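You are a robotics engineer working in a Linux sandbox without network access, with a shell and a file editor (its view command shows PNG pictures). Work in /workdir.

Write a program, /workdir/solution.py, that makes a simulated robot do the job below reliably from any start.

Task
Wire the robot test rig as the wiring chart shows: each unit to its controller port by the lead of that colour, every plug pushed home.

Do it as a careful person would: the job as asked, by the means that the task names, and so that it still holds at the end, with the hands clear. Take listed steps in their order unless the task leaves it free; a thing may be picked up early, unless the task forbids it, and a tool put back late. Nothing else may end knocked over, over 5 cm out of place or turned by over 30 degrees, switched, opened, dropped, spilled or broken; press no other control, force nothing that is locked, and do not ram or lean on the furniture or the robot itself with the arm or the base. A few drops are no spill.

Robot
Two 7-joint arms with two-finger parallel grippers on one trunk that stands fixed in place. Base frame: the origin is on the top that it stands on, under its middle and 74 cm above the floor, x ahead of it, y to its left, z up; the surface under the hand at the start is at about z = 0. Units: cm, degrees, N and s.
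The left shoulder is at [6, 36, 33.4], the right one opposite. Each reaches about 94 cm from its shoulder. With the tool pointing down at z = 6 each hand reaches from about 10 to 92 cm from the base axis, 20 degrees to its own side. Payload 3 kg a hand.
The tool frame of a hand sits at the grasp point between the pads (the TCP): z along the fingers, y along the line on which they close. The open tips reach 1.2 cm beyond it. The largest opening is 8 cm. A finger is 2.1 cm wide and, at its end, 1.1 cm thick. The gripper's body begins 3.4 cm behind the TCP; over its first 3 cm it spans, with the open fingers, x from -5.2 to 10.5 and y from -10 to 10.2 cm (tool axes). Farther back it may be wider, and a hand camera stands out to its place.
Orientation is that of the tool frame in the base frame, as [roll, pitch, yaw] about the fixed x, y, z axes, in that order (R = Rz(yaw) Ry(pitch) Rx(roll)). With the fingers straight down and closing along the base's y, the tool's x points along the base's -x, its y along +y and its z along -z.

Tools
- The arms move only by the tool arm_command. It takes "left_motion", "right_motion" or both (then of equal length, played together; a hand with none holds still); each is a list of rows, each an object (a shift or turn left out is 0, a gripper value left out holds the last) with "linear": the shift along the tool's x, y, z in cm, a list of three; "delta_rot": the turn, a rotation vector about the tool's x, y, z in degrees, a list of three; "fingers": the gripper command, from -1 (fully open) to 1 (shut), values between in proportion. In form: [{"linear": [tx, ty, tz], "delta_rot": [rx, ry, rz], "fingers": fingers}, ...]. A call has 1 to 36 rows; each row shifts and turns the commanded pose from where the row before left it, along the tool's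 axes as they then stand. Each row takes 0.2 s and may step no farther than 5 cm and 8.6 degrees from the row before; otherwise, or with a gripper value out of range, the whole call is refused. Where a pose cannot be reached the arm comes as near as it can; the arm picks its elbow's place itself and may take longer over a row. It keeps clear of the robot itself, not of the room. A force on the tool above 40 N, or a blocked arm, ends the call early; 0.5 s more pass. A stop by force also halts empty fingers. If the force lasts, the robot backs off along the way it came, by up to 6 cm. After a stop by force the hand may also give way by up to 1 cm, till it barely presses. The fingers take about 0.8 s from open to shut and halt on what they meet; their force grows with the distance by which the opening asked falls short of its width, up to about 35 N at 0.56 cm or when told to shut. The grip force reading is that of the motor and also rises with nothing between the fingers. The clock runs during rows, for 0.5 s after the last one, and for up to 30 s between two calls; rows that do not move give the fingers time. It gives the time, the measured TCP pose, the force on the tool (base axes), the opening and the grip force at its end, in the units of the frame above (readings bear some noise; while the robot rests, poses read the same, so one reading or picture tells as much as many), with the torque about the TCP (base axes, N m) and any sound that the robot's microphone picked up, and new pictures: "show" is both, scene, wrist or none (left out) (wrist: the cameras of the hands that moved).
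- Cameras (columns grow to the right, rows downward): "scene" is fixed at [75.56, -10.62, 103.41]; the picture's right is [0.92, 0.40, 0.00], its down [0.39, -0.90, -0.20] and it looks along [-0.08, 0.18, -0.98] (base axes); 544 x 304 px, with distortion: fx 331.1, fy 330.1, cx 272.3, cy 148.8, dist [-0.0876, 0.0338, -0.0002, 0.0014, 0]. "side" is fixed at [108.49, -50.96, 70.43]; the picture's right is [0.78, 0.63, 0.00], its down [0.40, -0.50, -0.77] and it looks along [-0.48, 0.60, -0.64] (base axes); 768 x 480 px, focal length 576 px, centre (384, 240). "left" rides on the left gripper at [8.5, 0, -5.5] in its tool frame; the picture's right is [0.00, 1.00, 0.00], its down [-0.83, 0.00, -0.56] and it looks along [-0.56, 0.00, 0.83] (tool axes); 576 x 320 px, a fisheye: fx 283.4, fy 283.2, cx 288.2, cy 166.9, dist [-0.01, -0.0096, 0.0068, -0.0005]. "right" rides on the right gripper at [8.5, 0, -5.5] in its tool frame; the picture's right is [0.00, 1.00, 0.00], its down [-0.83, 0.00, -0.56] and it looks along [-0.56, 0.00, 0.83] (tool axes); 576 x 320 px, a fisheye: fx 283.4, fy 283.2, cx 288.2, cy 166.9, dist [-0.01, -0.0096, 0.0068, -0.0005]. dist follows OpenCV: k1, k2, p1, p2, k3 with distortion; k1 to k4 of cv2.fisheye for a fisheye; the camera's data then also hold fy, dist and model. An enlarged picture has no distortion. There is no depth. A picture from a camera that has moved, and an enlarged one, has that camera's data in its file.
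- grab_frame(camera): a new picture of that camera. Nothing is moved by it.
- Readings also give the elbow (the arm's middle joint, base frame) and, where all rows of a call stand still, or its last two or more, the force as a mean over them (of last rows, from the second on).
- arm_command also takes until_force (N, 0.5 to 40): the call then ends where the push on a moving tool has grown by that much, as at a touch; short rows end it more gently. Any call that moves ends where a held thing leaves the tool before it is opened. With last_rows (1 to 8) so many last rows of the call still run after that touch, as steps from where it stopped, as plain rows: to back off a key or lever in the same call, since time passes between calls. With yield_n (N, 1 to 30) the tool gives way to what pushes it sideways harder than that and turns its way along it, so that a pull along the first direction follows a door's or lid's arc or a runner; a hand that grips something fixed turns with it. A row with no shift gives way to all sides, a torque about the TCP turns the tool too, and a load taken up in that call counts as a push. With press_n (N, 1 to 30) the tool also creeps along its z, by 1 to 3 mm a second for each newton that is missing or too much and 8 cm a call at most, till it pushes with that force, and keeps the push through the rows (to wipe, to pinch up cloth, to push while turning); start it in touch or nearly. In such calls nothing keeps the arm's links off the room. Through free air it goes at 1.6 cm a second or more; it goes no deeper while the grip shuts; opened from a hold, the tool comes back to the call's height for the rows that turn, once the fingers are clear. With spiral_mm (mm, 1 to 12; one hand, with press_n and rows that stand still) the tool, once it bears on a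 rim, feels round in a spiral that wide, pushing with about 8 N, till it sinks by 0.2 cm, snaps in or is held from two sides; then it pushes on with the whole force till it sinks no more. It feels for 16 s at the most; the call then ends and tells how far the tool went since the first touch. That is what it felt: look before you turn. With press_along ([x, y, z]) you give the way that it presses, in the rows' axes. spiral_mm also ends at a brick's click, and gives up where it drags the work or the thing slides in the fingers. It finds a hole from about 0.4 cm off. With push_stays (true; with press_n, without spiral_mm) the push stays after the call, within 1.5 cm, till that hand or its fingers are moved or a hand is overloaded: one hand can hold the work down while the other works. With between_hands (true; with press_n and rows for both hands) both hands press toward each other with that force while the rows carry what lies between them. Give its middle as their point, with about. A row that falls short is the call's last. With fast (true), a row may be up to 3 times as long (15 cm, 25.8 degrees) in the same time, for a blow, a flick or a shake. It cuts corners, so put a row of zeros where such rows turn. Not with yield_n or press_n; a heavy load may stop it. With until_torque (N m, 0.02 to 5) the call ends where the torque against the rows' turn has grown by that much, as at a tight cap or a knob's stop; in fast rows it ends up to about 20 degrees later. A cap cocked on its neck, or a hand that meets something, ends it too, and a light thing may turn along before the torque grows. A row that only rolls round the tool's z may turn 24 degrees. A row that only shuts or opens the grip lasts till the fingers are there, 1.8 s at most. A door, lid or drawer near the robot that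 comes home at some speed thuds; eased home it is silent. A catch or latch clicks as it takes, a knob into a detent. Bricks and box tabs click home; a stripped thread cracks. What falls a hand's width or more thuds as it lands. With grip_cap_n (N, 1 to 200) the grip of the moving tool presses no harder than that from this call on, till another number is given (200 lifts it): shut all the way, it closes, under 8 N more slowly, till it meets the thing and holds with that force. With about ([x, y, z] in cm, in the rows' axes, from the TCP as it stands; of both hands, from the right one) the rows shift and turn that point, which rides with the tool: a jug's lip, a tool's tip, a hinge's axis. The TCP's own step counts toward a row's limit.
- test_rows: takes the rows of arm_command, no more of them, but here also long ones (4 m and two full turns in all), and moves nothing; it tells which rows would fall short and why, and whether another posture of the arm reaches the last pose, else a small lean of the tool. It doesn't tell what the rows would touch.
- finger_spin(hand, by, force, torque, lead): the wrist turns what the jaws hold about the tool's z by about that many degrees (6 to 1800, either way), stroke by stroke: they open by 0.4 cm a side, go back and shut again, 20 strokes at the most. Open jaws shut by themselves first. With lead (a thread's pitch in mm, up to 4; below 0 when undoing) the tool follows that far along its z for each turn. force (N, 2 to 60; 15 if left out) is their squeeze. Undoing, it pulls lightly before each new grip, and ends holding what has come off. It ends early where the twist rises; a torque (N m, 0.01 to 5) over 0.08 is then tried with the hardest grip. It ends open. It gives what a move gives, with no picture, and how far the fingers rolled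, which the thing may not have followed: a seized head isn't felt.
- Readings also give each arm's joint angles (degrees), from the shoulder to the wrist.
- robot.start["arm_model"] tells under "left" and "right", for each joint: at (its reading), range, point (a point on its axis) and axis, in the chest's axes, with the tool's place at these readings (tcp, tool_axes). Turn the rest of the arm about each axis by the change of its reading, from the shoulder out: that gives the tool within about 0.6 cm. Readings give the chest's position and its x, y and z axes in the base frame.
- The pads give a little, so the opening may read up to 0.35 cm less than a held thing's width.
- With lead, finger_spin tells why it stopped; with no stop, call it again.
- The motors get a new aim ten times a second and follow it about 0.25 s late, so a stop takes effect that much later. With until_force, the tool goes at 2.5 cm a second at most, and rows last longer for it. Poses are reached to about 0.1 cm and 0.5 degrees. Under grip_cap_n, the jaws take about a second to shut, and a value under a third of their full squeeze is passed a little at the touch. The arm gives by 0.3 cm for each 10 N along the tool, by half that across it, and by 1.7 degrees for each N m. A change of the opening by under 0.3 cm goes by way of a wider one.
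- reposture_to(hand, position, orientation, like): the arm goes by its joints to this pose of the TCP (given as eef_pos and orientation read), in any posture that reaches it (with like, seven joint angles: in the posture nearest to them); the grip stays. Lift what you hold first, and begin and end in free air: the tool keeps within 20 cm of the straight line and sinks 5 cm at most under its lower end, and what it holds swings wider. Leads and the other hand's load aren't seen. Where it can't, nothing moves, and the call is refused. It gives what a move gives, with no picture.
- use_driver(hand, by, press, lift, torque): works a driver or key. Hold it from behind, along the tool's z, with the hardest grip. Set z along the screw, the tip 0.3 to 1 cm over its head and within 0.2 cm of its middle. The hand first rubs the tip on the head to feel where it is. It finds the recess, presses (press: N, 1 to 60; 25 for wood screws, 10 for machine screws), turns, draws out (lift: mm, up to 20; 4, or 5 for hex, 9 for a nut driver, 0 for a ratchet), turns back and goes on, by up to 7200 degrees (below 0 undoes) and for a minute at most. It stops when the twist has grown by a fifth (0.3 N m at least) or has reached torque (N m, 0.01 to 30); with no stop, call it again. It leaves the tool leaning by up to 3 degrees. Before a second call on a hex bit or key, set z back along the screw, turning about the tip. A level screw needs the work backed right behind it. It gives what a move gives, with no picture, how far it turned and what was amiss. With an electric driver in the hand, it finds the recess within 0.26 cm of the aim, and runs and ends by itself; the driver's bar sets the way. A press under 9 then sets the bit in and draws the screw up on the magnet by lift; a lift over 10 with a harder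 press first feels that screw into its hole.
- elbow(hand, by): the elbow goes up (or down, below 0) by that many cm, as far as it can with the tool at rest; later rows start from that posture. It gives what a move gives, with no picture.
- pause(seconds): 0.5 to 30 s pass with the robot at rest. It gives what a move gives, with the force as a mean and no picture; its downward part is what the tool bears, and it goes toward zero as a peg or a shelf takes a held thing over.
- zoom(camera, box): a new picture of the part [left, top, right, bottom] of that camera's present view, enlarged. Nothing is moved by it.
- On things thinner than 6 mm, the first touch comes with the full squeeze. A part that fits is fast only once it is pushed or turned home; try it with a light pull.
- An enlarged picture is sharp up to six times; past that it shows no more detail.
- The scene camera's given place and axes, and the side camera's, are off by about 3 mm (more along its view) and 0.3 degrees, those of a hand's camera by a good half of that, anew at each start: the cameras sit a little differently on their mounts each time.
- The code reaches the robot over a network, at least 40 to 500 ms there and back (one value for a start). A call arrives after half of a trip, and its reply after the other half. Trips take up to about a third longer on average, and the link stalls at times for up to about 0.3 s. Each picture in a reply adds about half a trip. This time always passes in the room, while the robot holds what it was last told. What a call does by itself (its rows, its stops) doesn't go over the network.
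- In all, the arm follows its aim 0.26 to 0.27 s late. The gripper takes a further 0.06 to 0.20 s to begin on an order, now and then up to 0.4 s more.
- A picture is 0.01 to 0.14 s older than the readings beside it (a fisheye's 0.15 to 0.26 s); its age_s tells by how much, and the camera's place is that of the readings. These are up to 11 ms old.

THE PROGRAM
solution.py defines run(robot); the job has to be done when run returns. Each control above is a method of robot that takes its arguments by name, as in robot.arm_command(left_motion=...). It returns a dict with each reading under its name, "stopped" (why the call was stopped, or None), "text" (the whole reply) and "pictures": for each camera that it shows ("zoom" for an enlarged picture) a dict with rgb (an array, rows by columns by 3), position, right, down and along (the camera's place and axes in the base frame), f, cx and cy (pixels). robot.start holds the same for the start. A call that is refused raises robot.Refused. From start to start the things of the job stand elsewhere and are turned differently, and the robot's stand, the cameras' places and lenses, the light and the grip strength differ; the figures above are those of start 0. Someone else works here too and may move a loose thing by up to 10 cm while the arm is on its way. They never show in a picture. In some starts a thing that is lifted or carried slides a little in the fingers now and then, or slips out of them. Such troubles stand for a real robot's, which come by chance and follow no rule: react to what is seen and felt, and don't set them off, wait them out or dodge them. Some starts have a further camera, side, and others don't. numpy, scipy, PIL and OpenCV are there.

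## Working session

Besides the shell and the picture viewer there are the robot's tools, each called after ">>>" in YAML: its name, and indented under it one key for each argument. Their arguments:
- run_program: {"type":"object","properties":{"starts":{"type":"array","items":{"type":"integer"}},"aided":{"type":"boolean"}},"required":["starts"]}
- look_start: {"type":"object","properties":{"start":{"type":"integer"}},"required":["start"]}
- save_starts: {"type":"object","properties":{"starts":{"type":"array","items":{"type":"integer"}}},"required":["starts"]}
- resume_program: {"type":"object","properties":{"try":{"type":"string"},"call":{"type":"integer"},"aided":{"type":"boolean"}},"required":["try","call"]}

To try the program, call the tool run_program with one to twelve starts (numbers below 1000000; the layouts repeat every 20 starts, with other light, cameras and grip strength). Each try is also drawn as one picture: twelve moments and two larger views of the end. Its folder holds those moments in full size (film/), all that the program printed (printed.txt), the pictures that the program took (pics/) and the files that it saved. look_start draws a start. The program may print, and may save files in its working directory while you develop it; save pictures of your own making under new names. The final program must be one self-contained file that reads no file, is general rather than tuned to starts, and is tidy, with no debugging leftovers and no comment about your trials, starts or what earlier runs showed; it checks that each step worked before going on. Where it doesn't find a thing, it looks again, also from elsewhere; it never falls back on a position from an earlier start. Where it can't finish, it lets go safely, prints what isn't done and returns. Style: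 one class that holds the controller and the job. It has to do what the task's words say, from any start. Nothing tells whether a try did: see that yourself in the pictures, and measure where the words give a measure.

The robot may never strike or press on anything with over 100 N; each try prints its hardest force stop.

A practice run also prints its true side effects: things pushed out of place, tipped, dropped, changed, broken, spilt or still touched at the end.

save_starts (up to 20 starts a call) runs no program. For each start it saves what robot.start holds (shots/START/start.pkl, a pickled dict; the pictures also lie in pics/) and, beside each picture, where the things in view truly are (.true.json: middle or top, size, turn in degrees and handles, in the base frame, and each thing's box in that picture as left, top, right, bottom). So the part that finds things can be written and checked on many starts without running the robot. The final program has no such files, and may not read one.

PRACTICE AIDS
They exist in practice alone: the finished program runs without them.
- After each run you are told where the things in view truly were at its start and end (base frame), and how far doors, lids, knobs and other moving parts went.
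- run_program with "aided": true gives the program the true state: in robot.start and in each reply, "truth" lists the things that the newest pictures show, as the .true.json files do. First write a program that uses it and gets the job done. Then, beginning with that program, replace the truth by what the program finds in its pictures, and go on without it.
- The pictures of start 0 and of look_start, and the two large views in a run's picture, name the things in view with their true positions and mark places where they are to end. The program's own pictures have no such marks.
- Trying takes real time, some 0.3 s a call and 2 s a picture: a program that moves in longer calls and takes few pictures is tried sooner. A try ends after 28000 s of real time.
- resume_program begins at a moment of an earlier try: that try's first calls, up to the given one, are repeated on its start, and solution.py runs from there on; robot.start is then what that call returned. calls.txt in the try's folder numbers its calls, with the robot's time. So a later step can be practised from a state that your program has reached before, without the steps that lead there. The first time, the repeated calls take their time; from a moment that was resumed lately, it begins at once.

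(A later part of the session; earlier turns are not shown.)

>>> run_program:
  starts: [200,202,205,208,214,216,217,219,223,229,230,233]

```text
start 200: the program ran to its end; ended at 1236 s after 460 calls; force stops 0; side effects: none; picture: runs/020_start200/film.png
truly, at the start (base frame, cm): red lead middle [68.6, 10.0, 0.3]; red plug middle [58.3, 6.7, 0.7], turned 94.0 degrees; red plug middle [57.1, 12.6, 0.7], turned 87.0 degrees; yellow lead middle [64.8, -23.8, 0.3]; yellow plug middle [54.2, -19.5, 0.7], turned 58.0 degrees; yellow plug middle [57.8, -15.2, 0.7], turned 53.0 degrees; blue lead middle [61.0, 13.4, 0.4]; blue plug middle [52.5, 5.8, 0.6], turned 114.0 degrees; blue plug middle [48.6, 13.8, 0.6], turned 97.0 degrees; white lead middle [66.4, -7.0, 0.3]; white plug middle [55.1, -4.9, 0.7], turned 65.0 degrees; white plug middle [57.6, 0.4, 0.7], turned 65.0 degrees; green lead middle [67.6, 34.4, 0.3]; green plug middle [57.5, 29.6, 0.7], turned 101.0 degrees; green plug middle [56.4, 35.3, 0.7], turned 101.0 degrees; purple lead middle [65.1, -29.5, 0.4]
truly, at the end (base frame, cm): red lead middle [56.8, -17.6, 1.5]; red plug middle [47.3, -28.6, 2.8], turned 90.0 degrees; red plug middle [47.3, -6.5, 2.8], turned 90.0 degrees; yellow lead middle [57.0, -10.4, 1.4]; yellow plug middle [47.3, -20.8, 2.8], turned 90.0 degrees; yellow plug middle [47.3, 0.3, 2.8], turned 89.0 degrees; blue lead middle [57.1, -3.1, 1.4]; blue plug middle [47.1, -13.0, 2.8], turned 90.0 degrees; blue plug middle [47.1, 7.1, 2.8], turned 90.0 degrees; white lead middle [57.1, 6.9, 1.3]; white plug middle [47.1, -3.1, 2.8], turned 90.0 degrees; white plug middle [47.1, 17.0, 2.8], turned 90.0 degrees; green lead middle [57.0, 14.2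, 1.5]; green plug middle [47.3, 3.7, 2.8], turned 91.0 degrees; green plug middle [47.3, 24.8, 2.8], turned 90.0 degrees; purple lead middle [56.8, 21.6, 1.5]
All twelve plugs are home.

start 202: the program ran to its end; ended at 1385 s after 472 calls; force stops 0; side effects: none; picture: runs/020_start202/film.png
truly, at the start (base frame, cm): red lead middle [67.1, 9.3, 0.4]; red plug middle [57.0, 4.6, 0.6], turned 101.0 degrees; red plug middle [55.7, 10.2, 0.6], turned 98.0 degrees; yellow lead middle [64.2, -21.1, 0.4]; yellow plug middle [53.4, -17.7, 0.7], turned 57.0 degrees; yellow plug middle [56.6, -12.8, 0.6], turned 57.0 degrees; blue lead middle [72.1, 13.5, 0.4]; blue plug middle [60.7, 15.4, 0.7], turned 69.0 degrees; blue plug middle [63.1, 20.7, 0.7], turned 65.0 degrees; white lead middle [67.9, -3.4, 0.3]; white plug middle [56.8, -6.5, 0.7], turned 91.0 degrees; white plug middle [56.7, -0.7, 0.7], turned 91.0 degrees; green lead middle [77.0, 28.5, 0.1]; green plug middle [66.0, 26.4, 0.7], turned 86.0 degrees; green plug middle [66.3, 32.1, 0.7], turned 86.0 degrees; purple lead middle [72.7, -25.2, 0.3]
truly, at the end (base frame, cm): red lead middle [56.8, -17.5, 2.0]; red plug middle [47.3, -6.5, 2.8], turned -91.0 degrees; red plug middle [47.3, -28.6, 2.8], turned -90.0 degrees; yellow lead middle [57.0, -10.3, 1.4]; yellow plug middle [47.3, -20.8, 2.8], turned 90.0 degrees; yellow plug middle [47.3, 0.3, 2.8], turned 90.0 degrees; blue lead middle [57.1, -2.8, 1.5]; blue plug middle [47.1, -13.0, 2.8], turned 90.0 degrees; blue plug middle [47.1, 7.1, 2.8], turned 90.0 degrees; white lead middle [57.1, 7.0, 1.2]; white plug middle [47.1, -3.1, 2.8], turned 90.0 degrees; white plug middle [47.1, 17.0, 2.8], turned 90.0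 degrees; green lead middle [57.0, 14.3, 1.7]; green plug middle [47.3, 3.7, 2.8], turned 90.0 degrees; green plug middle [47.3, 24.8, 2.8], turned 90.0 degrees; purple lead middle [56.9, 21.3, 1.5]
All twelve plugs are home.

start 205: the program ran to its end; ended at 1344 s after 501 calls; force stops 0; side effects: none; picture: runs/020_start205/film.png
truly, at the start (base frame, cm): red lead middle [60.4, -3.4, 0.5]; red plug middle [49.7, 0.0, 0.7], turned 58.0 degrees; red plug middle [52.9, 5.1, 0.7], turned 54.0 degrees; yellow lead middle [56.5, -22.6, 0.3]; yellow plug middle [45.7, -26.0, 0.7], turned 93.0 degrees; yellow plug middle [45.4, -20.2, 0.7], turned 93.0 degrees; blue lead middle [54.6, 7.7, 0.5]; blue plug middle [43.8, 6.0, 0.7], turned 91.0 degrees; blue plug middle [43.7, 11.8, 0.7], turned 91.0 degrees; white lead middle [57.1, -2.7, 0.4]; white plug middle [49.6, -11.5, 0.6], turned 125.0 degrees; white plug middle [46.4, -6.7, 0.6], turned 125.0 degrees; green lead middle [58.8, 20.8, 0.3]; green plug middle [48.2, 24.8, 0.7], turned 54.0 degrees; green plug middle [51.6, 29.5, 0.7], turned 54.0 degrees; purple lead middle [64.9, -35.6, 0.3]
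truly, at the end (base frame, cm): red lead middle [51.8, -22.6, 1.6]; red plug middle [42.3, -33.6, 2.8], turned 90.0 degrees; red plug middle [42.3, -11.5, 2.8], turned 90.0 degrees; yellow lead middle [52.0, -15.4, 1.4]; yellow plug middle [42.3, -25.8, 2.8], turned 90.0 degrees; yellow plug middle [42.3, -4.7, 2.8], turned 90.0 degrees; blue lead middle [52.2, -8.1, 1.5]; blue plug middle [42.1, -18.0, 2.8], turned 91.0 degrees; blue plug middle [42.1, 2.1, 2.8], turned 90.0 degrees; white lead middle [52.1, 1.6, 1.9]; white plug middle [42.1, 12.0, 2.8], turned -90.0 degrees; white plug middle [42.1, -8.1, 2.8], turned -90.0 degrees; green lead middle [52.0, 9.2, 1.3]; green plug middle [42.3, -1.3, 2.8], turned 90.0 degrees; green plug middle [42.4, 19.8, 2.8], turned 89.0 degrees; purple lead middle [51.8, 16.5, 1.5]
All twelve plugs are home.

start 208: the program ran to its end; ended at 1139 s after 422 calls; force stops 0; side effects: none; picture: runs/020_start208/film.png
truly, at the start (base frame, cm): red lead middle [60.9, -2.5, 0.3]; red plug middle [49.6, -2.3, 0.7], turned 74.0 degrees; red plug middle [51.2, 3.3, 0.7], turned 74.0 degrees; yellow lead middle [59.2, -22.5, 0.3]; yellow plug middle [47.5, -24.7, 0.7], turned 90.0 degrees; yellow plug middle [49.1, -19.1, 0.7], turned 90.0 degrees; blue lead middle [56.6, 7.9, 0.3]; blue plug middle [45.1, 7.6, 0.7], turned 77.0 degrees; blue plug middle [46.5, 13.3, 0.7], turned 77.0 degrees; white lead middle [64.8, -13.8, 0.3]; white plug middle [54.6, -14.9, 0.7], turned 75.0 degrees; white plug middle [53.3, -9.1, 0.7], turned 74.0 degrees; green lead middle [54.4, 17.2, 0.3]; green plug middle [43.4, 20.1, 0.7], turned 61.0 degrees; green plug middle [46.3, 25.1, 0.7], turned 61.0 degrees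; purple lead middle [63.2, -33.1, 0.5]
truly, at the end (base frame, cm): red lead middle [51.8, -22.7, 1.6]; red plug middle [42.3, -33.6, 2.8], turned 90.0 degrees; red plug middle [42.3, -11.5, 2.8], turned 89.0 degrees; yellow lead middle [52.0, -15.5, 1.4]; yellow plug middle [42.3, -25.8, 2.8], turned 90.0 degrees; yellow plug middle [42.3, -4.7, 2.8], turned 89.0 degrees; blue lead middle [52.1, -8.0, 1.5]; blue plug middle [42.1, -18.0, 2.8], turned 90.0 degrees; blue plug middle [42.1, 2.1, 2.8], turned 89.0 degrees; white lead middle [52.2, 1.9, 1.6]; white plug middle [42.1, -8.1, 2.8], turned 90.0 degrees; white plug middle [42.1, 12.0, 2.8], turned 89.0 degrees; green lead middle [52.0, 9.2, 1.3]; green plug middle [42.3, -1.3, 2.8], turned 90.0 degrees; green plug middle [42.3, 19.8, 2.8], turned 89.0 degrees; purple lead middle [51.8, 16.6, 1.9]
All twelve plugs are home.

start 214: the program ran to its end; ended at 1189 s after 414 calls; force stops 0; side effects: none; picture: runs/020_start214/film.png
truly, at the start (base frame, cm): red lead middle [70.2, 7.3, 0.3]; red plug middle [60.0, 2.3, 0.7], turned 101.0 degrees; red plug middle [58.9, 8.0, 0.7], turned 101.0 degrees; yellow lead middle [66.6, -14.6, 0.4]; yellow plug middle [55.4, -16.9, 0.7], turned 91.0 degrees; yellow plug middle [56.0, -12.1, 0.6], turned 91.0 degrees; blue lead middle [62.0, 12.8, 0.3]; blue plug middle [50.7, 9.6, 0.7], turned 84.0 degrees; blue plug middle [51.2, 15.4, 0.7], turned 85.0 degrees; white lead middle [66.4, -8.1, 0.4]; white plug middle [55.5, -7.5, 0.6], turned 71.0 degrees; white plug middle [56.2, -2.0, 0.6], turned 70.0 degrees; green lead middle [59.8, 27.4, 0.3]; green plug middle [48.6, 26.1, 0.7], turned 82.0 degrees; green plug middle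 [49.5, 31.8, 0.7], turned 82.0 degrees; purple lead middle [62.1, -20.9, 0.4]
truly, at the end (base frame, cm): red lead middle [56.8, -17.6, 1.5]; red plug middle [47.3, -28.6, 2.8], turned 90.0 degrees; red plug middle [47.3, -6.5, 2.8], turned 90.0 degrees; yellow lead middle [57.0, -10.4, 1.5]; yellow plug middle [47.3, -20.8, 2.8], turned 90.0 degrees; yellow plug middle [47.3, 0.3, 2.8], turned 90.0 degrees; blue lead middle [57.1, -2.4, 1.4]; blue plug middle [47.1, -13.0, 2.8], turned 91.0 degrees; blue plug middle [47.1, 7.1, 2.8], turned 90.0 degrees; white lead middle [57.1, 7.0, 1.3]; white plug middle [47.1, -3.1, 2.8], turned 90.0 degrees; white plug middle [47.1, 17.0, 2.8], turned 90.0 degrees; green lead middle [57.0, 14.2, 1.6]; green plug middle [47.3, 3.7, 2.8], turned 90.0 degrees; green plug middle [47.4, 24.8, 2.9], turned 91.0 degrees; purple lead middle [56.8, 21.5, 1.5]
All twelve plugs are home.

start 216: the program ran to its end; ended at 1558 s after 530 calls; force stops 0; side effects: none; picture: runs/020_start216/film.png
truly, at the start (base frame, cm): red lead middle [65.2, 15.2, 0.6]; red plug middle [56.9, 21.4, 0.8], turned -117.0 degrees; red plug middle [57.5, 23.1, 0.6], turned -144.0 degrees; yellow lead middle [61.2, -1.1, 0.3]; yellow plug middle [51.8, -7.4, 0.7], turned 109.0 degrees; yellow plug middle [49.9, -2.0, 0.7], turned 109.0 degrees; blue lead middle [63.6, 31.9, 0.3]; blue plug middle [53.4, 27.8, 0.7], turned 105.0 degrees; blue plug middle [51.9, 33.4, 0.7], turned 105.0 degrees; white lead middle [63.9, 9.2, 0.3]; white plug middle [54.1, 3.1, 0.7], turned 109.0 degrees; white plug middle [52.9, 7.5, 0.7], turned 115.0 degrees; green lead middle [75.3, 35.6, 0.2]; green plug middle [64.1, 37.5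, 0.7], turned 66.0 degrees; green plug middle [66.5, 42.8, 0.7], turned 66.0 degrees; purple lead middle [70.9, -18.3, 0.3]
truly, at the end (base frame, cm): red lead middle [56.8, -7.5, 1.8]; red plug middle [47.3, 3.5, 2.8], turned -90.0 degrees; red plug middle [47.3, -18.6, 2.8], turned -90.0 degrees; yellow lead middle [57.0, -0.4, 1.4]; yellow plug middle [47.4, -10.8, 2.8], turned 90.0 degrees; yellow plug middle [47.3, 10.3, 2.8], turned 89.0 degrees; blue lead middle [57.0, 6.5, 1.4]; blue plug middle [47.1, -3.0, 2.8], turned 90.0 degrees; blue plug middle [47.1, 17.1, 2.8], turned 90.0 degrees; white lead middle [57.1, 17.0, 1.5]; white plug middle [47.1, 6.9, 2.8], turned 90.0 degrees; white plug middle [47.1, 27.0, 2.8], turned 90.0 degrees; green lead middle [57.0, 24.2, 1.6]; green plug middle [47.3, 13.7, 2.8], turned 91.0 degrees; green plug middle [47.3, 34.8, 2.8], turned 90.0 degrees; purple lead middle [56.8, 31.5, 1.3]
All twelve plugs are home.

start 217: the program ran to its end; ended at 1263 s after 451 calls; force stops 0; side effects: none; picture: runs/020_start217/film.png
truly, at the start (base frame, cm): red lead middle [65.3, 1.3, 0.4]; red plug middle [54.9, 0.3, 0.7], turned 77.0 degrees; red plug middle [54.2, 6.4, 0.7], turned 76.0 degrees; yellow lead middle [61.7, -17.3, 0.3]; yellow plug middle [53.0, -24.6, 0.7], turned 115.0 degrees; yellow plug middle [50.5, -19.4, 0.7], turned 115.0 degrees; blue lead middle [73.3, 4.4, 0.4]; blue plug middle [62.0, 3.0, 0.7], turned 83.0 degrees; blue plug middle [62.6, 8.8, 0.7], turned 81.0 degrees; white lead middle [63.3, -5.8, 0.4]; white plug middle [53.6, -12.9, 0.7], turned 117.0 degrees; white plug middle [52.4, -7.0, 0.7], turned 115.0 degrees; green lead middle [61.5, 23.1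, 0.3]; green plug middle [50.3, 24.0, 0.7], turned 71.0 degrees; green plug middle [52.2, 29.4, 0.7], turned 71.0 degrees; purple lead middle [68.4, -37.2, 0.3]
truly, at the end (base frame, cm): red lead middle [56.8, -22.6, 1.4]; red plug middle [47.3, -33.6, 2.8], turned 90.0 degrees; red plug middle [47.3, -11.5, 2.8], turned 90.0 degrees; yellow lead middle [56.9, -15.3, 1.3]; yellow plug middle [47.3, -25.8, 2.8], turned 91.0 degrees; yellow plug middle [47.3, -4.7, 2.8], turned 89.0 degrees; blue lead middle [57.2, -8.1, 1.7]; blue plug middle [47.1, -18.0, 2.8], turned 90.0 degrees; blue plug middle [47.1, 2.1, 2.8], turned 90.0 degrees; white lead middle [57.1, 2.0, 1.5]; white plug middle [47.1, -8.1, 2.8], turned 90.0 degrees; white plug middle [47.1, 12.0, 2.8], turned 90.0 degrees; green lead middle [56.9, 9.5, 1.3]; green plug middle [47.3, -1.3, 2.8], turned 91.0 degrees; green plug middle [47.3, 19.8, 2.8], turned 90.0 degrees; purple lead middle [56.8, 16.5, 1.5]
All twelve plugs are home.

start 219: the program ran to its end; ended at 1226 s after 431 calls; force stops 0; side effects: none; picture: runs/020_start219/film.png
truly, at the start (base frame, cm): red lead middle [63.6, 26.7, 0.3]; red plug middle [53.2, 22.5, 0.7], turned 98.0 degrees; red plug middle [52.3, 28.2, 0.7], turned 98.0 degrees; yellow lead middle [71.8, -2.8, 0.3]; yellow plug middle [60.5, -2.1, 0.7], turned 72.0 degrees; yellow plug middle [62.3, 3.4, 0.7], turned 72.0 degrees; blue lead middle [69.9, 33.9, 0.3]; blue plug middle [58.5, 32.2, 0.7], turned 86.0 degrees; blue plug middle [59.2, 37.9, 0.7], turned 83.0 degrees; white lead middle [67.8, 17.5, 0.3]; white plug middle [58.5, 10.6, 0.7], turned 112.0 degrees; white plug middle [56.4, 16.0, 0.7], turned 112.0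 degrees; green lead middle [60.6, 41.8, 0.3]; green plug middle [49.1, 43.8, 0.7], turned 57.0 degrees; green plug middle [52.2, 48.7, 0.7], turned 57.0 degrees; purple lead middle [62.6, -11.5, 0.3]
truly, at the end (base frame, cm): red lead middle [56.8, -2.3, 1.5]; red plug middle [47.3, -13.6, 2.8], turned 91.0 degrees; red plug middle [47.3, 8.5, 2.8], turned 90.0 degrees; yellow lead middle [57.1, 4.7, 1.5]; yellow plug middle [47.3, -5.8, 2.8], turned 89.0 degrees; yellow plug middle [47.4, 15.3, 2.7], turned 90.0 degrees; blue lead middle [57.1, 12.2, 1.3]; blue plug middle [47.1, 2.0, 2.8], turned 91.0 degrees; blue plug middle [47.1, 22.1, 2.8], turned 90.0 degrees; white lead middle [57.1, 22.0, 1.2]; white plug middle [47.1, 11.9, 2.8], turned 90.0 degrees; white plug middle [47.1, 32.0, 2.8], turned 90.0 degrees; green lead middle [56.9, 29.7, 1.6]; green plug middle [47.3, 18.7, 2.8], turned 90.0 degrees; green plug middle [47.4, 39.8, 2.9], turned 90.0 degrees; purple lead middle [56.8, 36.5, 1.5]
All twelve plugs are home.

start 223: the program ran to its end; ended at 1379 s after 434 calls; force stops 0; side effects: none; picture: runs/020_start223/film.png
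truly, at the start (base frame, cm): red lead middle [64.6, 12.2, 0.3]; red plug middle [53.3, 11.0, 0.7], turned 81.0 degrees; red plug middle [54.2, 16.8, 0.7], turned 81.0 degrees; yellow lead middle [71.0, -12.3, 0.3]; yellow plug middle [59.7, -12.4, 0.7], turned 76.0 degrees; yellow plug middle [61.1, -6.8, 0.7], turned 76.0 degrees; blue lead middle [70.5, 28.0, 0.4]; blue plug middle [59.7, 22.4, 0.7], turned 106.0 degrees; blue plug middle [60.1, 27.2, 0.7], turned 117.0 degrees; white lead middle [60.6, 0.3, 0.3]; white plug middle [52.5, -7.9, 0.7], turned 121.0 degrees; white plug middle [49.5, -2.9, 0.7], turned 121.0 degrees; green lead middle [64.4, 34.6, 0.4]; green plug middle [53.6, 34.0, 0.6], turned 76.0 degrees; green plug middle [54.0, 39.7, 0.7], turned 77.0 degrees; purple lead middle [68.0, -24.9, 0.3]
truly, at the end (base frame, cm): red lead middle [56.8, -12.6, 1.5]; red plug middle [47.3, -23.6, 2.8], turned 90.0 degrees; red plug middle [47.3, -1.5, 2.8], turned 89.0 degrees; yellow lead middle [57.0, -5.0, 1.4]; yellow plug middle [47.3, -15.8, 2.8], turned 90.0 degrees; yellow plug middle [47.3, 5.3, 2.8], turned 89.0 degrees; blue lead middle [57.1, 2.1, 1.6]; blue plug middle [47.1, -8.0, 2.8], turned 90.0 degrees; blue plug middle [47.1, 12.1, 2.8], turned 90.0 degrees; white lead middle [57.1, 12.0, 1.3]; white plug middle [47.1, 1.9, 2.8], turned 91.0 degrees; white plug middle [47.1, 22.0, 2.8], turned 90.0 degrees; green lead middle [57.0, 19.2, 1.6]; green plug middle [47.3, 8.7, 2.8], turned 90.0 degrees; green plug middle [47.3, 29.8, 2.8], turned 90.0 degrees; purple lead middle [56.9, 26.5, 1.5]
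All twelve plugs are home.

start 229: the program ran to its end; ended at 1241 s after 421 calls; force stops 0; side effects: none; picture: runs/020_start229/film.png
truly, at the start (base frame, cm): red lead middle [61.2, 25.8, 0.3]; red plug middle [50.9, 21.3, 0.7], turned 98.0 degrees; red plug middle [50.0, 27.1, 0.7], turned 98.0 degrees; yellow lead middle [66.9, 3.9, 0.3]; yellow plug middle [58.3, -3.5, 0.7], turned 116.0 degrees; yellow plug middle [55.8, 1.8, 0.7], turned 116.0 degrees; blue lead middle [68.2, 36.0, 0.3]; blue plug middle [58.3, 30.2, 0.7], turned 106.0 degrees; blue plug middle [56.7, 35.8, 0.7], turned 106.0 degrees; white lead middle [63.0, 12.9, 0.3]; white plug middle [51.6, 10.9, 0.7], turned 85.0 degrees; white plug middle [52.1, 16.7, 0.7], turned 85.0 degrees; green lead middle [59.5, 46.9, 0.3]; green plug middle [48.2, 46.8, 0.7], turned 75.0 degrees; green plug middle [49.7, 52.4, 0.7], turned 75.0 degrees; purple lead middle [68.2, -9.0, 0.3]
truly, at the end (base frame, cm): red lead middle [56.8, -2.3, 1.5]; red plug middle [47.3, -13.6, 2.8], turned 91.0 degrees; red plug middle [47.3, 8.5, 2.8], turned 90.0 degrees; yellow lead middle [57.0, 4.8, 1.3]; yellow plug middle [47.3, -5.8, 2.8], turned 91.0 degrees; yellow plug middle [47.3, 15.3, 2.8], turned 90.0 degrees; blue lead middle [57.1, 12.1, 1.5]; blue plug middle [47.1, 2.0, 2.8], turned 90.0 degrees; blue plug middle [47.1, 22.1, 2.8], turned 90.0 degrees; white lead middle [57.1, 22.0, 1.4]; white plug middle [47.1, 11.9, 2.8], turned 91.0 degrees; white plug middle [47.1, 32.0, 2.8], turned 90.0 degrees; green lead middle [57.0, 29.3, 1.5]; green plug middle [47.3, 18.7, 2.8], turned 90.0 degrees; green plug middle [47.3, 39.8, 2.8], turned 90.0 degrees; purple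 lead middle [56.8, 36.6, 1.5]
All twelve plugs are home.

start 230: the program ran to its end; ended at 1166 s after 407 calls; force stops 0; side effects: none; picture: runs/020_start230/film.png
truly, at the start (base frame, cm): red lead middle [64.0, 24.8, 0.3]; red plug middle [53.0, 22.1, 0.7], turned 89.0 degrees; red plug middle [53.1, 27.9, 0.7], turned 89.0 degrees; yellow lead middle [62.3, 4.1, 0.3]; yellow plug middle [52.0, -0.6, 0.7], turned 100.0 degrees; yellow plug middle [51.0, 5.1, 0.7], turned 100.0 degrees; blue lead middle [63.3, 33.3, 0.3]; blue plug middle [51.8, 33.4, 0.7], turned 75.0 degrees; blue plug middle [53.3, 39.0, 0.7], turned 75.0 degrees; white lead middle [56.9, 15.9, 0.3]; white plug middle [46.8, 10.4, 0.7], turned 103.0 degrees; white plug middle [45.4, 16.1, 0.7], turned 103.0 degrees; green lead middle [56.2, 39.2, 0.4]; green plug middle [45.0, 40.4, 0.7], turned 69.0 degrees; green plug middle [47.0, 45.9, 0.7], turned 69.0 degrees; purple lead middle [65.0, -7.8, 0.3]
truly, at the end (base frame, cm): red lead middle [51.8, -2.8, 1.5]; red plug middle [42.3, -13.6, 2.8], turned 90.0 degrees; red plug middle [42.3, 8.5, 2.8], turned 89.0 degrees; yellow lead middle [52.0, 4.6, 1.3]; yellow plug middle [42.3, -5.8, 2.8], turned 90.0 degrees; yellow plug middle [42.3, 15.3, 2.8], turned 89.0 degrees; blue lead middle [52.2, 12.1, 1.5]; blue plug middle [42.1, 2.0, 2.8], turned 90.0 degrees; blue plug middle [42.1, 22.1, 2.8], turned 90.0 degrees; white lead middle [52.1, 22.0, 1.4]; white plug middle [42.1, 11.9, 2.8], turned 90.0 degrees; white plug middle [42.1, 32.0, 2.8], turned 90.0 degrees; green lead middle [52.0, 29.3, 1.5]; green plug middle [42.3, 18.7, 2.8], turned 90.0 degrees; green plug middle [42.3, 39.8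, 2.8], turned 90.0 degrees; purple lead middle [51.8, 36.6, 1.5]
All twelve plugs are home.

start 233: the program ran to its end; ended at 1242 s after 514 calls; force stops 0; side effects: rig red lead a on the floor; rig red lead b on the floor; picture: runs/020_start233/film.png
truly, at the start (base frame, cm): red lead middle [68.6, 7.7, 0.3]; red plug middle [57.5, 5.5, 0.7], turned 87.0 degrees; red plug middle [57.8, 11.3, 0.7], turned 86.0 degrees; yellow lead middle [63.9, -19.0, 0.3]; yellow plug middle [52.7, -20.6, 0.7], turned 83.0 degrees; yellow plug middle [53.4, -14.9, 0.7], turned 83.0 degrees; blue lead middle [58.9, 3.7, 0.3]; blue plug middle [48.2, 7.9, 0.7], turned 54.0 degrees; blue plug middle [51.6, 12.6, 0.7], turned 54.0 degrees; white lead middle [60.7, -5.6, 0.3]; white plug middle [49.2, -5.5, 0.7], turned 75.0 degrees; white plug middle [50.7, 0.1, 0.7], turned 75.0 degrees; green lead middle [64.6, 26.6, 0.3]; green plug middle [53.4, 25.2, 0.7], turned 82.0 degrees; green plug middle [54.2, 30.9, 0.7], turned 82.0 degrees; purple lead middle [63.3, -32.5, 0.3]
truly, at the end (base frame, cm): red lead middle [100.8, 2.2, -73.5]; red plug middle [89.3, 2.9, -73.3], turned -84.0 degrees; red plug middle [90.6, -0.6, -73.3], turned -84.0 degrees; yellow lead middle [57.0, -10.3, 1.3]; yellow plug middle [47.3, -20.8, 2.8], turned 90.0 degrees; yellow plug middle [47.3, 0.3, 2.8], turned 89.0 degrees; blue lead middle [57.1, -3.1, 1.6]; blue plug middle [47.1, -13.0, 2.8], turned 90.0 degrees; blue plug middle [47.1, 7.1, 2.8], turned 90.0 degrees; white lead middle [57.1, 7.0, 1.4]; white plug middle [47.1, -3.1, 2.8], turned 90.0 degrees; white plug middle [47.1, 17.0, 2.8], turned 90.0 degrees; green lead middle [56.9, 14.3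, 1.3]; green plug middle [47.3, 3.7, 2.8], turned 91.0 degrees; green plug middle [47.3, 24.8, 2.8], turned 90.0 degrees; purple lead middle [56.8, 21.6, 1.6]
Not done: the red lead's plug in battery, the red lead's plug in port 1
```

```bash
cd /workdir; cp solution.py tmp/solution_v6.py; ls runs/020_start233 runs/020_start233/film; ls runs/020_start233/pics | grep png | tr '\n' ' '; head -120 runs/020_start233/calls.txt | tr '\n' ';'; cat tmp/mo.py
```

```text
runs/020_start233:
calls.txt
film
film.png
pics
printed.txt
solution.py

runs/020_start233/film:
00_0s.png
01_49s.png
02_99s.png
03_151s.png
04_194s.png
05_299s.png
06_377s.png
07_536s.png
08_664s.png
09_940s.png
10_1107s.png
11_1242s.png
000_left.png 000_right.png 000_scene.png 000_side.png 003_left.png 004_right.png 006_zoom.png 007_zoom.png 010_zoom.png 011_zoom.png 013_zoom.png 014_zoom.png 017_zoom.png 018_zoom.png 022_zoom.png 026_zoom.png 027_zoom.png 031_zoom.png 048_zoom.png 049_zoom.png 053_zoom.png 063_zoom.png 073_zoom.png 074_zoom.png 078_zoom.png 088_zoom.png 097_zoom.png 098_zoom.png 102_zoom.png 118_zoom.png 119_zoom.png 122_zoom.png 131_zoom.png 141_zoom.png 142_zoom.png 146_zoom.png 155_zoom.png 164_zoom.png 165_zoom.png 169_zoom.png 171_zoom.png 173_zoom.png 177_zoom.png 190_zoom.png 191_zoom.png 195_zoom.png 204_zoom.png 211_zoom.png 212_zoom.png 216_zoom.png 225_zoom.png 234_zoom.png 235_zoom.png 238_zoom.png 254_zoom.png 255_zoom.png 258_zoom.png 273_zoom.png 274_zoom.png 277_zoom.png 287_zoom.png 294_zoom.png 295_zoom.png 298_zoom.png 306_zoom.png 315_zoom.png 316_zoom.png 319_zoom.png 321_zoom.png 323_zoom.png 327_zoom.png 342_zoom.png 343_zoom.png 346_zoom.png 354_zoom.png 362_zoom.png 363_zoom.png 366_zoom.png 374_zoom.png 384_zoom.png 385_zoom.png 388_zoom.png 403_zoom.png 404_zoom.png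 406_zoom.png 407_zoom.png 409_zoom.png 410_zoom.png 412_zoom.png 413_zoom.png 415_zoom.png 416_zoom.png 418_zoom.png 419_zoom.png 422_zoom.png 423_zoom.png 425_zoom.png 426_zoom.png 428_zoom.png 429_zoom.png 431_zoom.png 432_zoom.png 434_zoom.png 435_zoom.png 437_zoom.png 438_zoom.png 440_zoom.png 441_zoom.png 443_zoom.png 444_zoom.png 446_zoom.png 447_zoom.png 449_zoom.png 450_zoom.png 452_zoom.png 453_zoom.png 455_zoom.png 456_zoom.png 458_zoom.png 459_zoom.png 461_zoom.png 462_zoom.png 465_zoom.png 466_zoom.png 468_zoom.png 469_zoom.png 471_zoom.png 472_zoom.png 474_zoom.png 475_zoom.png 477_zoom.png 478_zoom.png 480_zoom.png 481_zoom.png 483_zoom.png 484_zoom.png 486_zoom.png 487_zoom.png 489_zoom.png 490_zoom.png 492_zoom.png 493_zoom.png 495_zoom.png 496_zoom.png 498_zoom.png 499_zoom.png 501_zoom.png 502_zoom.png 504_zoom.png 505_zoom.png 507_zoom.png 508_zoom.png 511_zoom.png 512_zoom.png 514_zoom.png 515_zoom.png 517_zoom.png 518_zoom.png 520_zoom.png 521_zoom.png 523_zoom.png 524_zoom.png 526_zoom.png 527_zoom.png 529_zoom.png 530_zoom.png 532_zoom.png 533_zoom.png 535_zoom.png 536_zoom.png 538_zoom.png 539_zoom.png 541_zoom.png 542_zoom.png 544_zoom.png 545_zoom.png 547_zoom.png 548_zoom.png 550_zoom.png 551_zoom.png 553_zoom.png 554_zoom.png 556_zoom.png 557_zoom.png 560_zoom.png 561_zoom.png 563_zoom.png 564_zoom.png 1 6.1 s arm_command;2 6.3 s grab_frame;3 6.5 s grab_frame;4 8.8 s arm_command;5 8.9 s zoom;6 9.2 s zoom;7 11.2 s arm_command;8 11.4 s zoom;9 11.7 s zoom;10 13.9 s arm_command;11 14.1 s zoom;12 14.4 s zoom;13 16.6 s arm_command;14 16.7 s zoom;15 17.0 s zoom;16 21.7 s arm_command;17 24.2 s arm_command;18 24.3 s zoom;19 30.7 s arm_command;20 34.0 s arm_command;21 34.2 s zoom;22 34.5 s zoom;23 49.3 s arm_command;24 54.2 s arm_command;25 54.4 s zoom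;26 56.1 s arm_command;27 57.6 s arm_command;28 58.9 s arm_command;29 60.6 s arm_command;30 62.3 s arm_command;31 63.6 s arm_command;32 92.0 s arm_command;33 93.5 s arm_command;34 95.0 s arm_command;35 99.4 s arm_command;36 106.3 s arm_command;37 106.5 s zoom;38 106.8 s zoom;39 111.9 s arm_command;40 115.4 s arm_command;41 115.5 s zoom;42 117.8 s arm_command;43 119.3 s arm_command;44 120.6 s arm_command;45 122.3 s arm_command;46 123.8 s arm_command;47 125.1 s arm_command;48 132.4 s arm_command;49 132.6 s zoom;50 134.8 s arm_command;51 136.2 s arm_command;52 140.4 s arm_command;53 141.8 s arm_command;54 143.4 s arm_command;55 147.2 s arm_command;56 150.6 s arm_command;57 150.8 s zoom;58 151.0 s zoom;59 155.8 s arm_command;60 159.3 s arm_command;61 159.4 s zoom;62 161.6 s arm_command;63 163.0 s arm_command;64 164.4 s arm_command;65 166.1 s arm_command;66 167.8 s arm_command;67 169.1 s arm_command;68 181.0 s arm_command;69 181.2 s zoom;70 183.5 s arm_command;71 187.3 s arm_command;72 188.9 s arm_command;73 190.0 s arm_command;74 193.8 s arm_command;75 196.3 s arm_command;76 199.6 s arm_command;77 199.8 s zoom;78 200.1 s zoom;79 212.4 s arm_command;80 216.9 s arm_command;81 217.1 s zoom;82 218.9 s arm_command;83 220.4 s arm_command;84 222.1 s arm_command;85 223.8 s arm_command;86 224.9 s arm_command;87 226.2 s arm_command;88 252.6 s arm_command;89 253.5 s arm_command;90 255.0 s arm_command;91 256.5 s arm_command;92 260.9 s arm_command;93 267.6 s arm_command;94 267.8 s zoom;95 268.1 s zoom;96 272.6 s arm_command;97 276.5 s arm_command;98 276.7 s zoom;99 278.9 s arm_command;100 280.4 s arm_command;101 281.7 s arm_command;102 283.4 s arm_command;103 285.3 s arm_command;104 286.6 s arm_command;105 294.6 s arm_command;106 294.8 s zoom;107 297.2 s arm_command;108 298.5 s arm_command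;109 299.8 s arm_command;110 304.4 s arm_command;111 305.7 s arm_command;112 307.0 s arm_command;113 310.8 s arm_command;114 313.9 s arm_command;115 314.1 s zoom;116 314.4 s zoom;117 319.3 s arm_command;118 323.2 s arm_command;119 323.4 s zoom;120 325.4 s arm_command;import sys,cv2,numpy as np
def mont(files,out,cols=2,scale=1.0):
    ims=[]
    for f in files:
        im=cv2.imread(f)
        if scale!=1: im=cv2.resize(im,None,fx=scale,fy=scale,interpolation=cv2.INTER_CUBIC if scale>1 else cv2.INTER_AREA)
        cv2.putText(im,f.split('/')[-1][:-4],(5,15),0,0.5,(255,0,255),1)
        ims.append(im)
    H=max(i.shape[0] for i in ims);W=max(i.shape[1] for i in ims)
    rows=(len(ims)+cols-1)//cols
    M=np.zeros((rows*H,cols*W,3),np.uint8)
    for j,i in enumerate(ims): M[(j//cols)*H:(j//cols)*H+i.shape[0],(j%cols)*W:(j%cols)*W+i.shape[1]]=i
    cv2.imwrite(out,M,[1,93])
if __name__=='__main__':
    mont(sys.argv[3:],'tmp/m.jpg',int(sys.argv[1]),float(sys.argv[2]))
```

View /workdir/runs/020_start233/film.png

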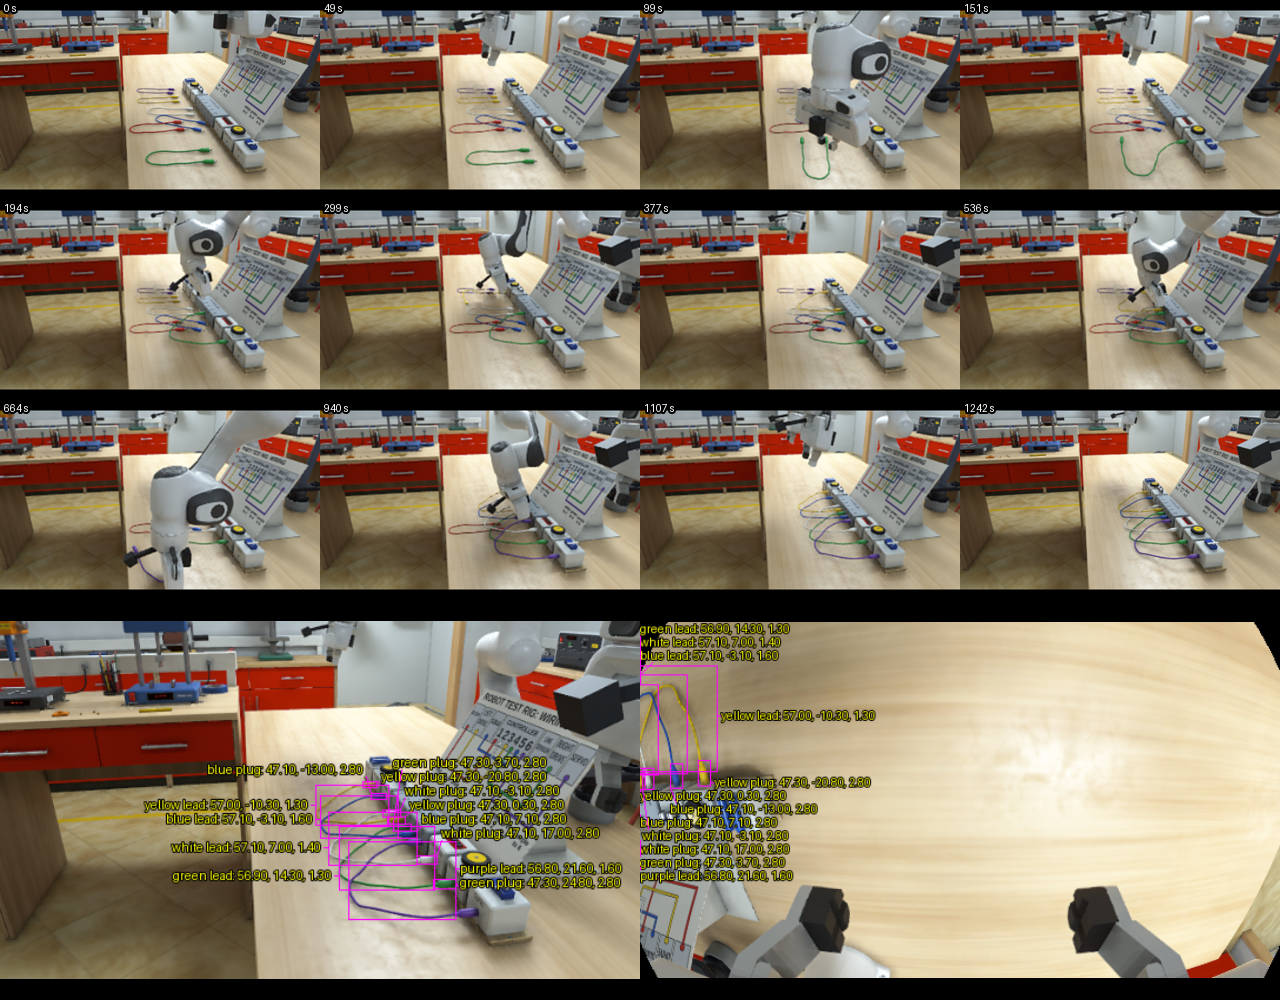

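```bash
cd /workdir; sed -n 300,375p runs/020_start233/calls.txt | tr '\n' ';'; P=runs/020_start233/pics; python3 tmp/mo.py 3 0.75 $P/362_zoom.png $P/363_zoom.png $P/366_zoom.png $P/384_zoom.png $P/385_zoom.png $P/388_zoom.png $P/403_zoom.png $P/404_zoom.png; cat $P/388_zoom.json | head -c 600; cat tmp/off.py | head -40
```

```text
300 861.0 s arm_command;301 865.1 s arm_command;302 865.2 s zoom;303 867.4 s arm_command;304 868.9 s arm_command;305 870.2 s arm_command;306 871.9 s arm_command;307 873.4 s arm_command;308 874.5 s arm_command;309 884.5 s arm_command;310 884.6 s zoom;311 887.0 s arm_command;312 892.1 s arm_command;313 893.5 s arm_command;314 894.6 s arm_command;315 898.5 s arm_command;316 902.3 s arm_command;317 902.5 s zoom;318 902.8 s zoom;319 908.1 s arm_command;320 912.2 s arm_command;321 912.3 s zoom;322 915.0 s arm_command;323 916.5 s arm_command;324 918.2 s arm_command;325 920.3 s arm_command;326 921.4 s arm_command;327 922.9 s arm_command;328 935.8 s arm_command;329 935.9 s zoom;330 938.2 s arm_command;331 939.5 s arm_command;332 944.3 s arm_command;333 945.7 s arm_command;334 946.8 s arm_command;335 950.7 s arm_command;336 953.4 s arm_command;337 956.6 s arm_command;338 956.8 s zoom;339 957.1 s zoom;340 964.7 s arm_command;341 967.0 s arm_command;342 967.1 s zoom;343 968.9 s arm_command;344 970.4 s arm_command;345 971.7 s arm_command;346 973.6 s arm_command;347 975.1 s arm_command;348 976.4 s arm_command;349 991.6 s arm_command;350 1005.9 s arm_command;351 1007.4 s arm_command;352 1008.9 s arm_command;353 1013.3 s arm_command;354 1019.8 s arm_command;355 1023.1 s arm_command;356 1023.3 s zoom;357 1023.5 s zoom;358 1027.0 s arm_command;359 1027.2 s zoom;360 1027.5 s zoom;361 1031.1 s arm_command;362 1031.3 s zoom;363 1031.6 s zoom;364 1035.5 s arm_command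;365 1035.6 s zoom;366 1035.9 s zoom;367 1039.5 s arm_command;368 1039.6 s zoom;369 1039.9 s zoom;370 1043.4 s arm_command;371 1043.6 s zoom;372 1043.9 s zoom;373 1047.6 s arm_command;374 1047.8 s zoom;375 1048.0 s zoom;{"position": [83.69, 7.66, 18.7], "right": [-0.3374, -0.9414, 0.0014], "down": [-0.7783, 0.2798, 0.562], "along": [-0.5294, 0.1885, -0.8272], "f": 690.3, "cx": 288.4, "cy": 458.7, "age_s": 0.209}import sys,glob,types,time; sys.path.insert(0,'tmp')
from cam import load
import numpy as np, cv2
def module():
    src=''.join(open(f).read() for f in sorted(glob.glob('src/[0-9]*.py')))
    m=types.ModuleType('sol'); exec(compile(src,'sol','exec'),m.__dict__); return m
def job(m):
    r=types.SimpleNamespace(start={h+k:v for h in ('left','right') for k,v in (('_eef_pos',[50,0,30]),('_orientation',[180,0,180]))})
    return m.RigWiring(r)
import pickle,os
def views(m,j,run):
    """yield (n, meta, view) for pictures of a dev run"""
    V=pickle.load(open(run+'/views.pkl','rb'))
    files=sorted(f for f in glob.glob(run+'/pics/*.png') if not os.path.basename(f).startswith('000'))
    assert len(files)==len(V),(len(files),len(V))
    out=[]
    for f,(n,meta) in zip(files,V.items()): out.append(dict(meta,n=n,file=f))
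    return out
def getview(j,meta):
    j.origin,j.axes,j.mount=meta['origin'],meta['axes'],meta['mount']; j.plugged=meta['plugged']
    p=load(meta['file']); p['rgb']=np.ascontiguousarray(p['rgb'])
    return j.view(meta['hand'],p)
```

View /workdir/tmp/m.jpg

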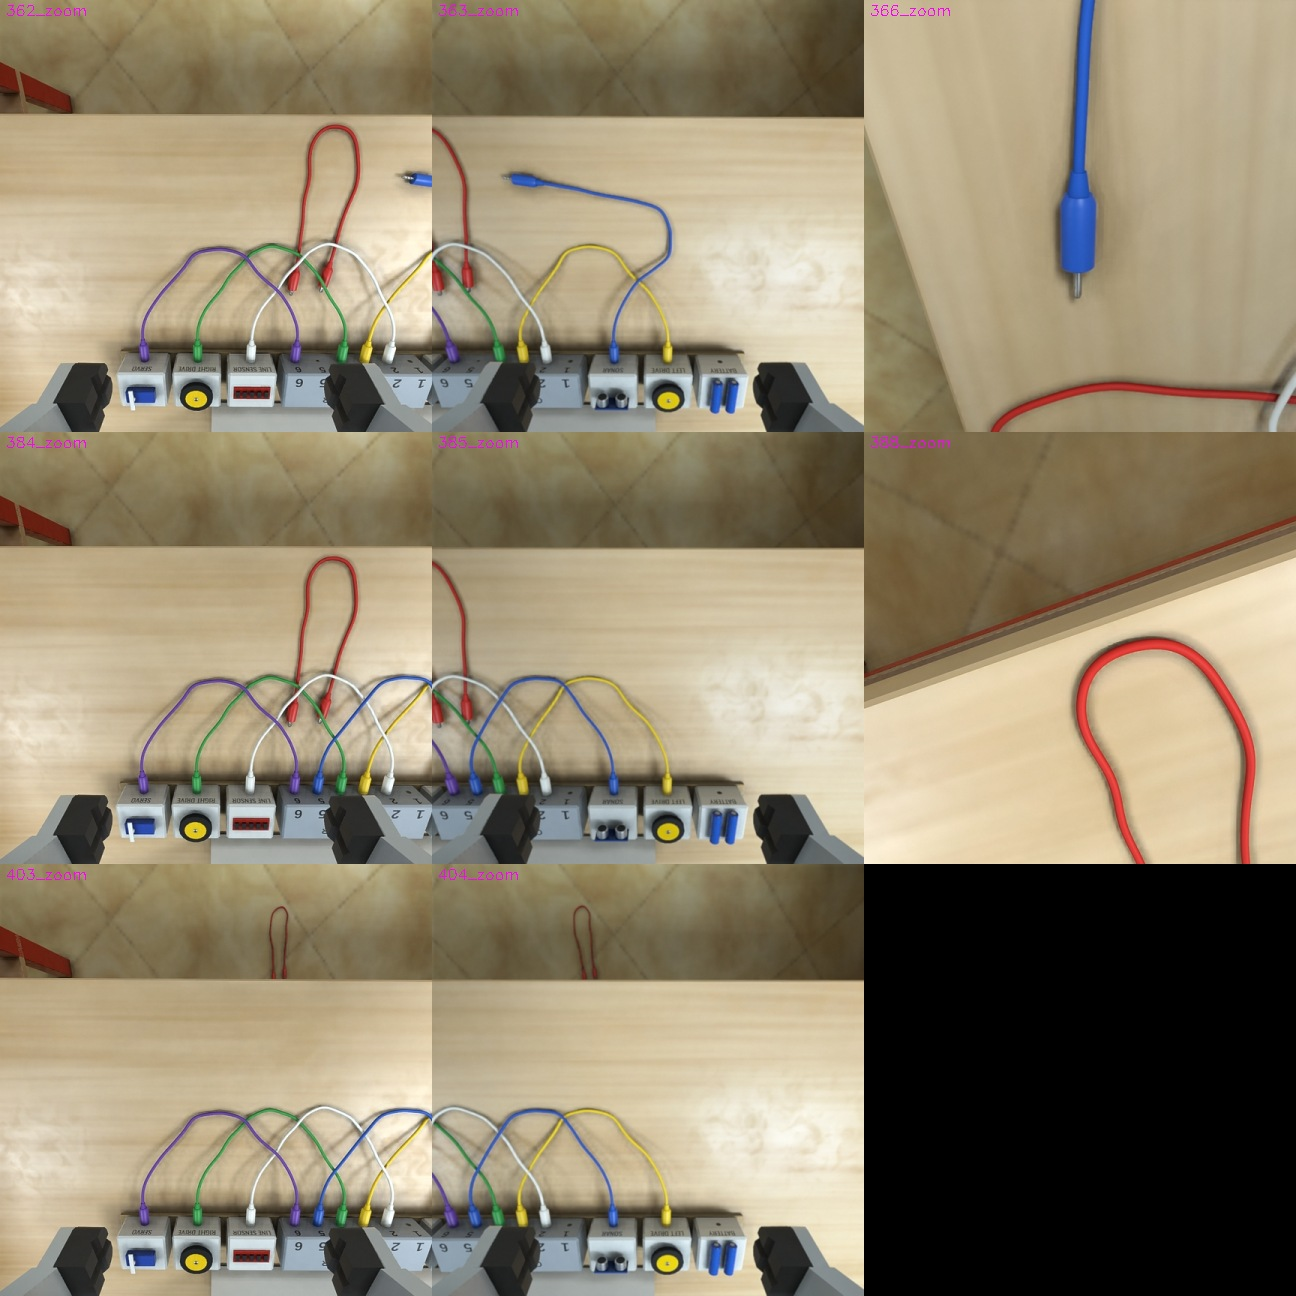

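```bash
cd /workdir; cat > solution.py <<'E'
def run(robot):
    s = robot.start
    print(s['text'][:900])
    for cam in ('scene', 'side', 'left', 'right'):
        try: robot.grab_frame(camera=cam)
        except robot.Refused as e: print(e)
    robot.pause(seconds=1)
    robot.grab_frame(camera='side')
E
```

```text
(no output)
```

>>> resume_program:
  try: "020_start233"
  call: 349

```text
start 233: the program ran to its end; ended at 1064 s after 6 calls; force stops 1, the hardest at 40 N; side effects: none; picture: runs/021_start233/film.png
truly, at the start (base frame, cm): red lead middle [68.6, 7.7, 0.3]; red plug middle [57.5, 5.5, 0.7], turned 87.0 degrees; red plug middle [57.8, 11.3, 0.7], turned 86.0 degrees; yellow lead middle [63.9, -19.0, 0.3]; yellow plug middle [52.7, -20.6, 0.7], turned 83.0 degrees; yellow plug middle [53.4, -14.9, 0.7], turned 83.0 degrees; blue lead middle [58.9, 3.7, 0.3]; blue plug middle [48.2, 7.9, 0.7], turned 54.0 degrees; blue plug middle [51.6, 12.6, 0.7], turned 54.0 degrees; white lead middle [60.7, -5.6, 0.3]; white plug middle [49.2, -5.5, 0.7], turned 75.0 degrees; white plug middle [50.7, 0.1, 0.7], turned 75.0 degrees; green lead middle [64.6, 26.6, 0.3]; green plug middle [53.4, 25.2, 0.7], turned 82.0 degrees; green plug middle [54.2, 30.9, 0.7], turned 82.0 degrees; purple lead middle [63.3, -32.5, 0.3]
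truly, at the end (base frame, cm): red lead middle [69.0, 8.4, 0.3]; red plug middle [58.2, 6.9, 0.7], turned 81.0 degrees; red plug middle [58.1, 11.3, 0.7], turned 87.0 degrees; yellow lead middle [57.0, -10.3, 1.6]; yellow plug middle [47.3, -20.8, 2.8], turned 90.0 degrees; yellow plug middle [47.4, 0.3, 2.8], turned 90.0 degrees; blue lead middle [57.2, -3.1, 1.6]; blue plug middle [47.1, -13.0, 2.8], turned 90.0 degrees; blue plug middle [47.1, 7.1, 2.8], turned 89.0 degrees; white lead middle [61.1, -6.0, 0.3]; white plug middle [49.4, -5.6, 0.7], turned 76.0 degrees; white plug middle [51.4, -0.1, 0.7], turned 71.0 degrees; green lead middle [62.9, 9.4, 0.4]; green plug middle [53.0, 2.3, 0.7], turned 108.0 degrees; green plug middle [51.8, 15.5, 0.7], turned 71.0 degrees; purple lead middle [67.9, -10.5, 0.4]
time_s: 1061.1
left_eef_pos: [70.69, 14.76, 24.77]
left_orientation: [179.5, -5.1, 167.4]
left_force: [-0.6, -0.6, -0.2]
left_wrist_torque: [0.02, -0.01, -0.01]
left_width: 0.02
left_finger_force: 24.5
left_joint angles: [20.5, 30.8, -2.9, 86.4, 1.5, 68.0, 4.7]
left_elbow: [28.22, 28.27, 56.46]
right_eef_pos: [50.58, -58.32, 31.8]
right_orientation: [178.9, -9.9, 0.2]
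right_force: [-1.3, 0.8, 0.6]
right_wrist_torque: [0.0, -0.01, -0.03]
right_width: 8.01
right_finger_force: 0.0
right_joint angles: [-17.8, -11.9, -9.4, 136.7, 2.3, 45.8, -208.7]
right_elbow: [7.08, -37.78, 66.21]
left joints allow a turn about the tool's z of: [230.0, -120.0]
chest position: [0.02, 0.01, 33.4]
chest axes: [[1.0, 0.0001, 0.0], [-0.0001, 1.0, 0.0], [0.0, 0.0, 1.0]]
stops so far: 1, the hardest at 40 N
```

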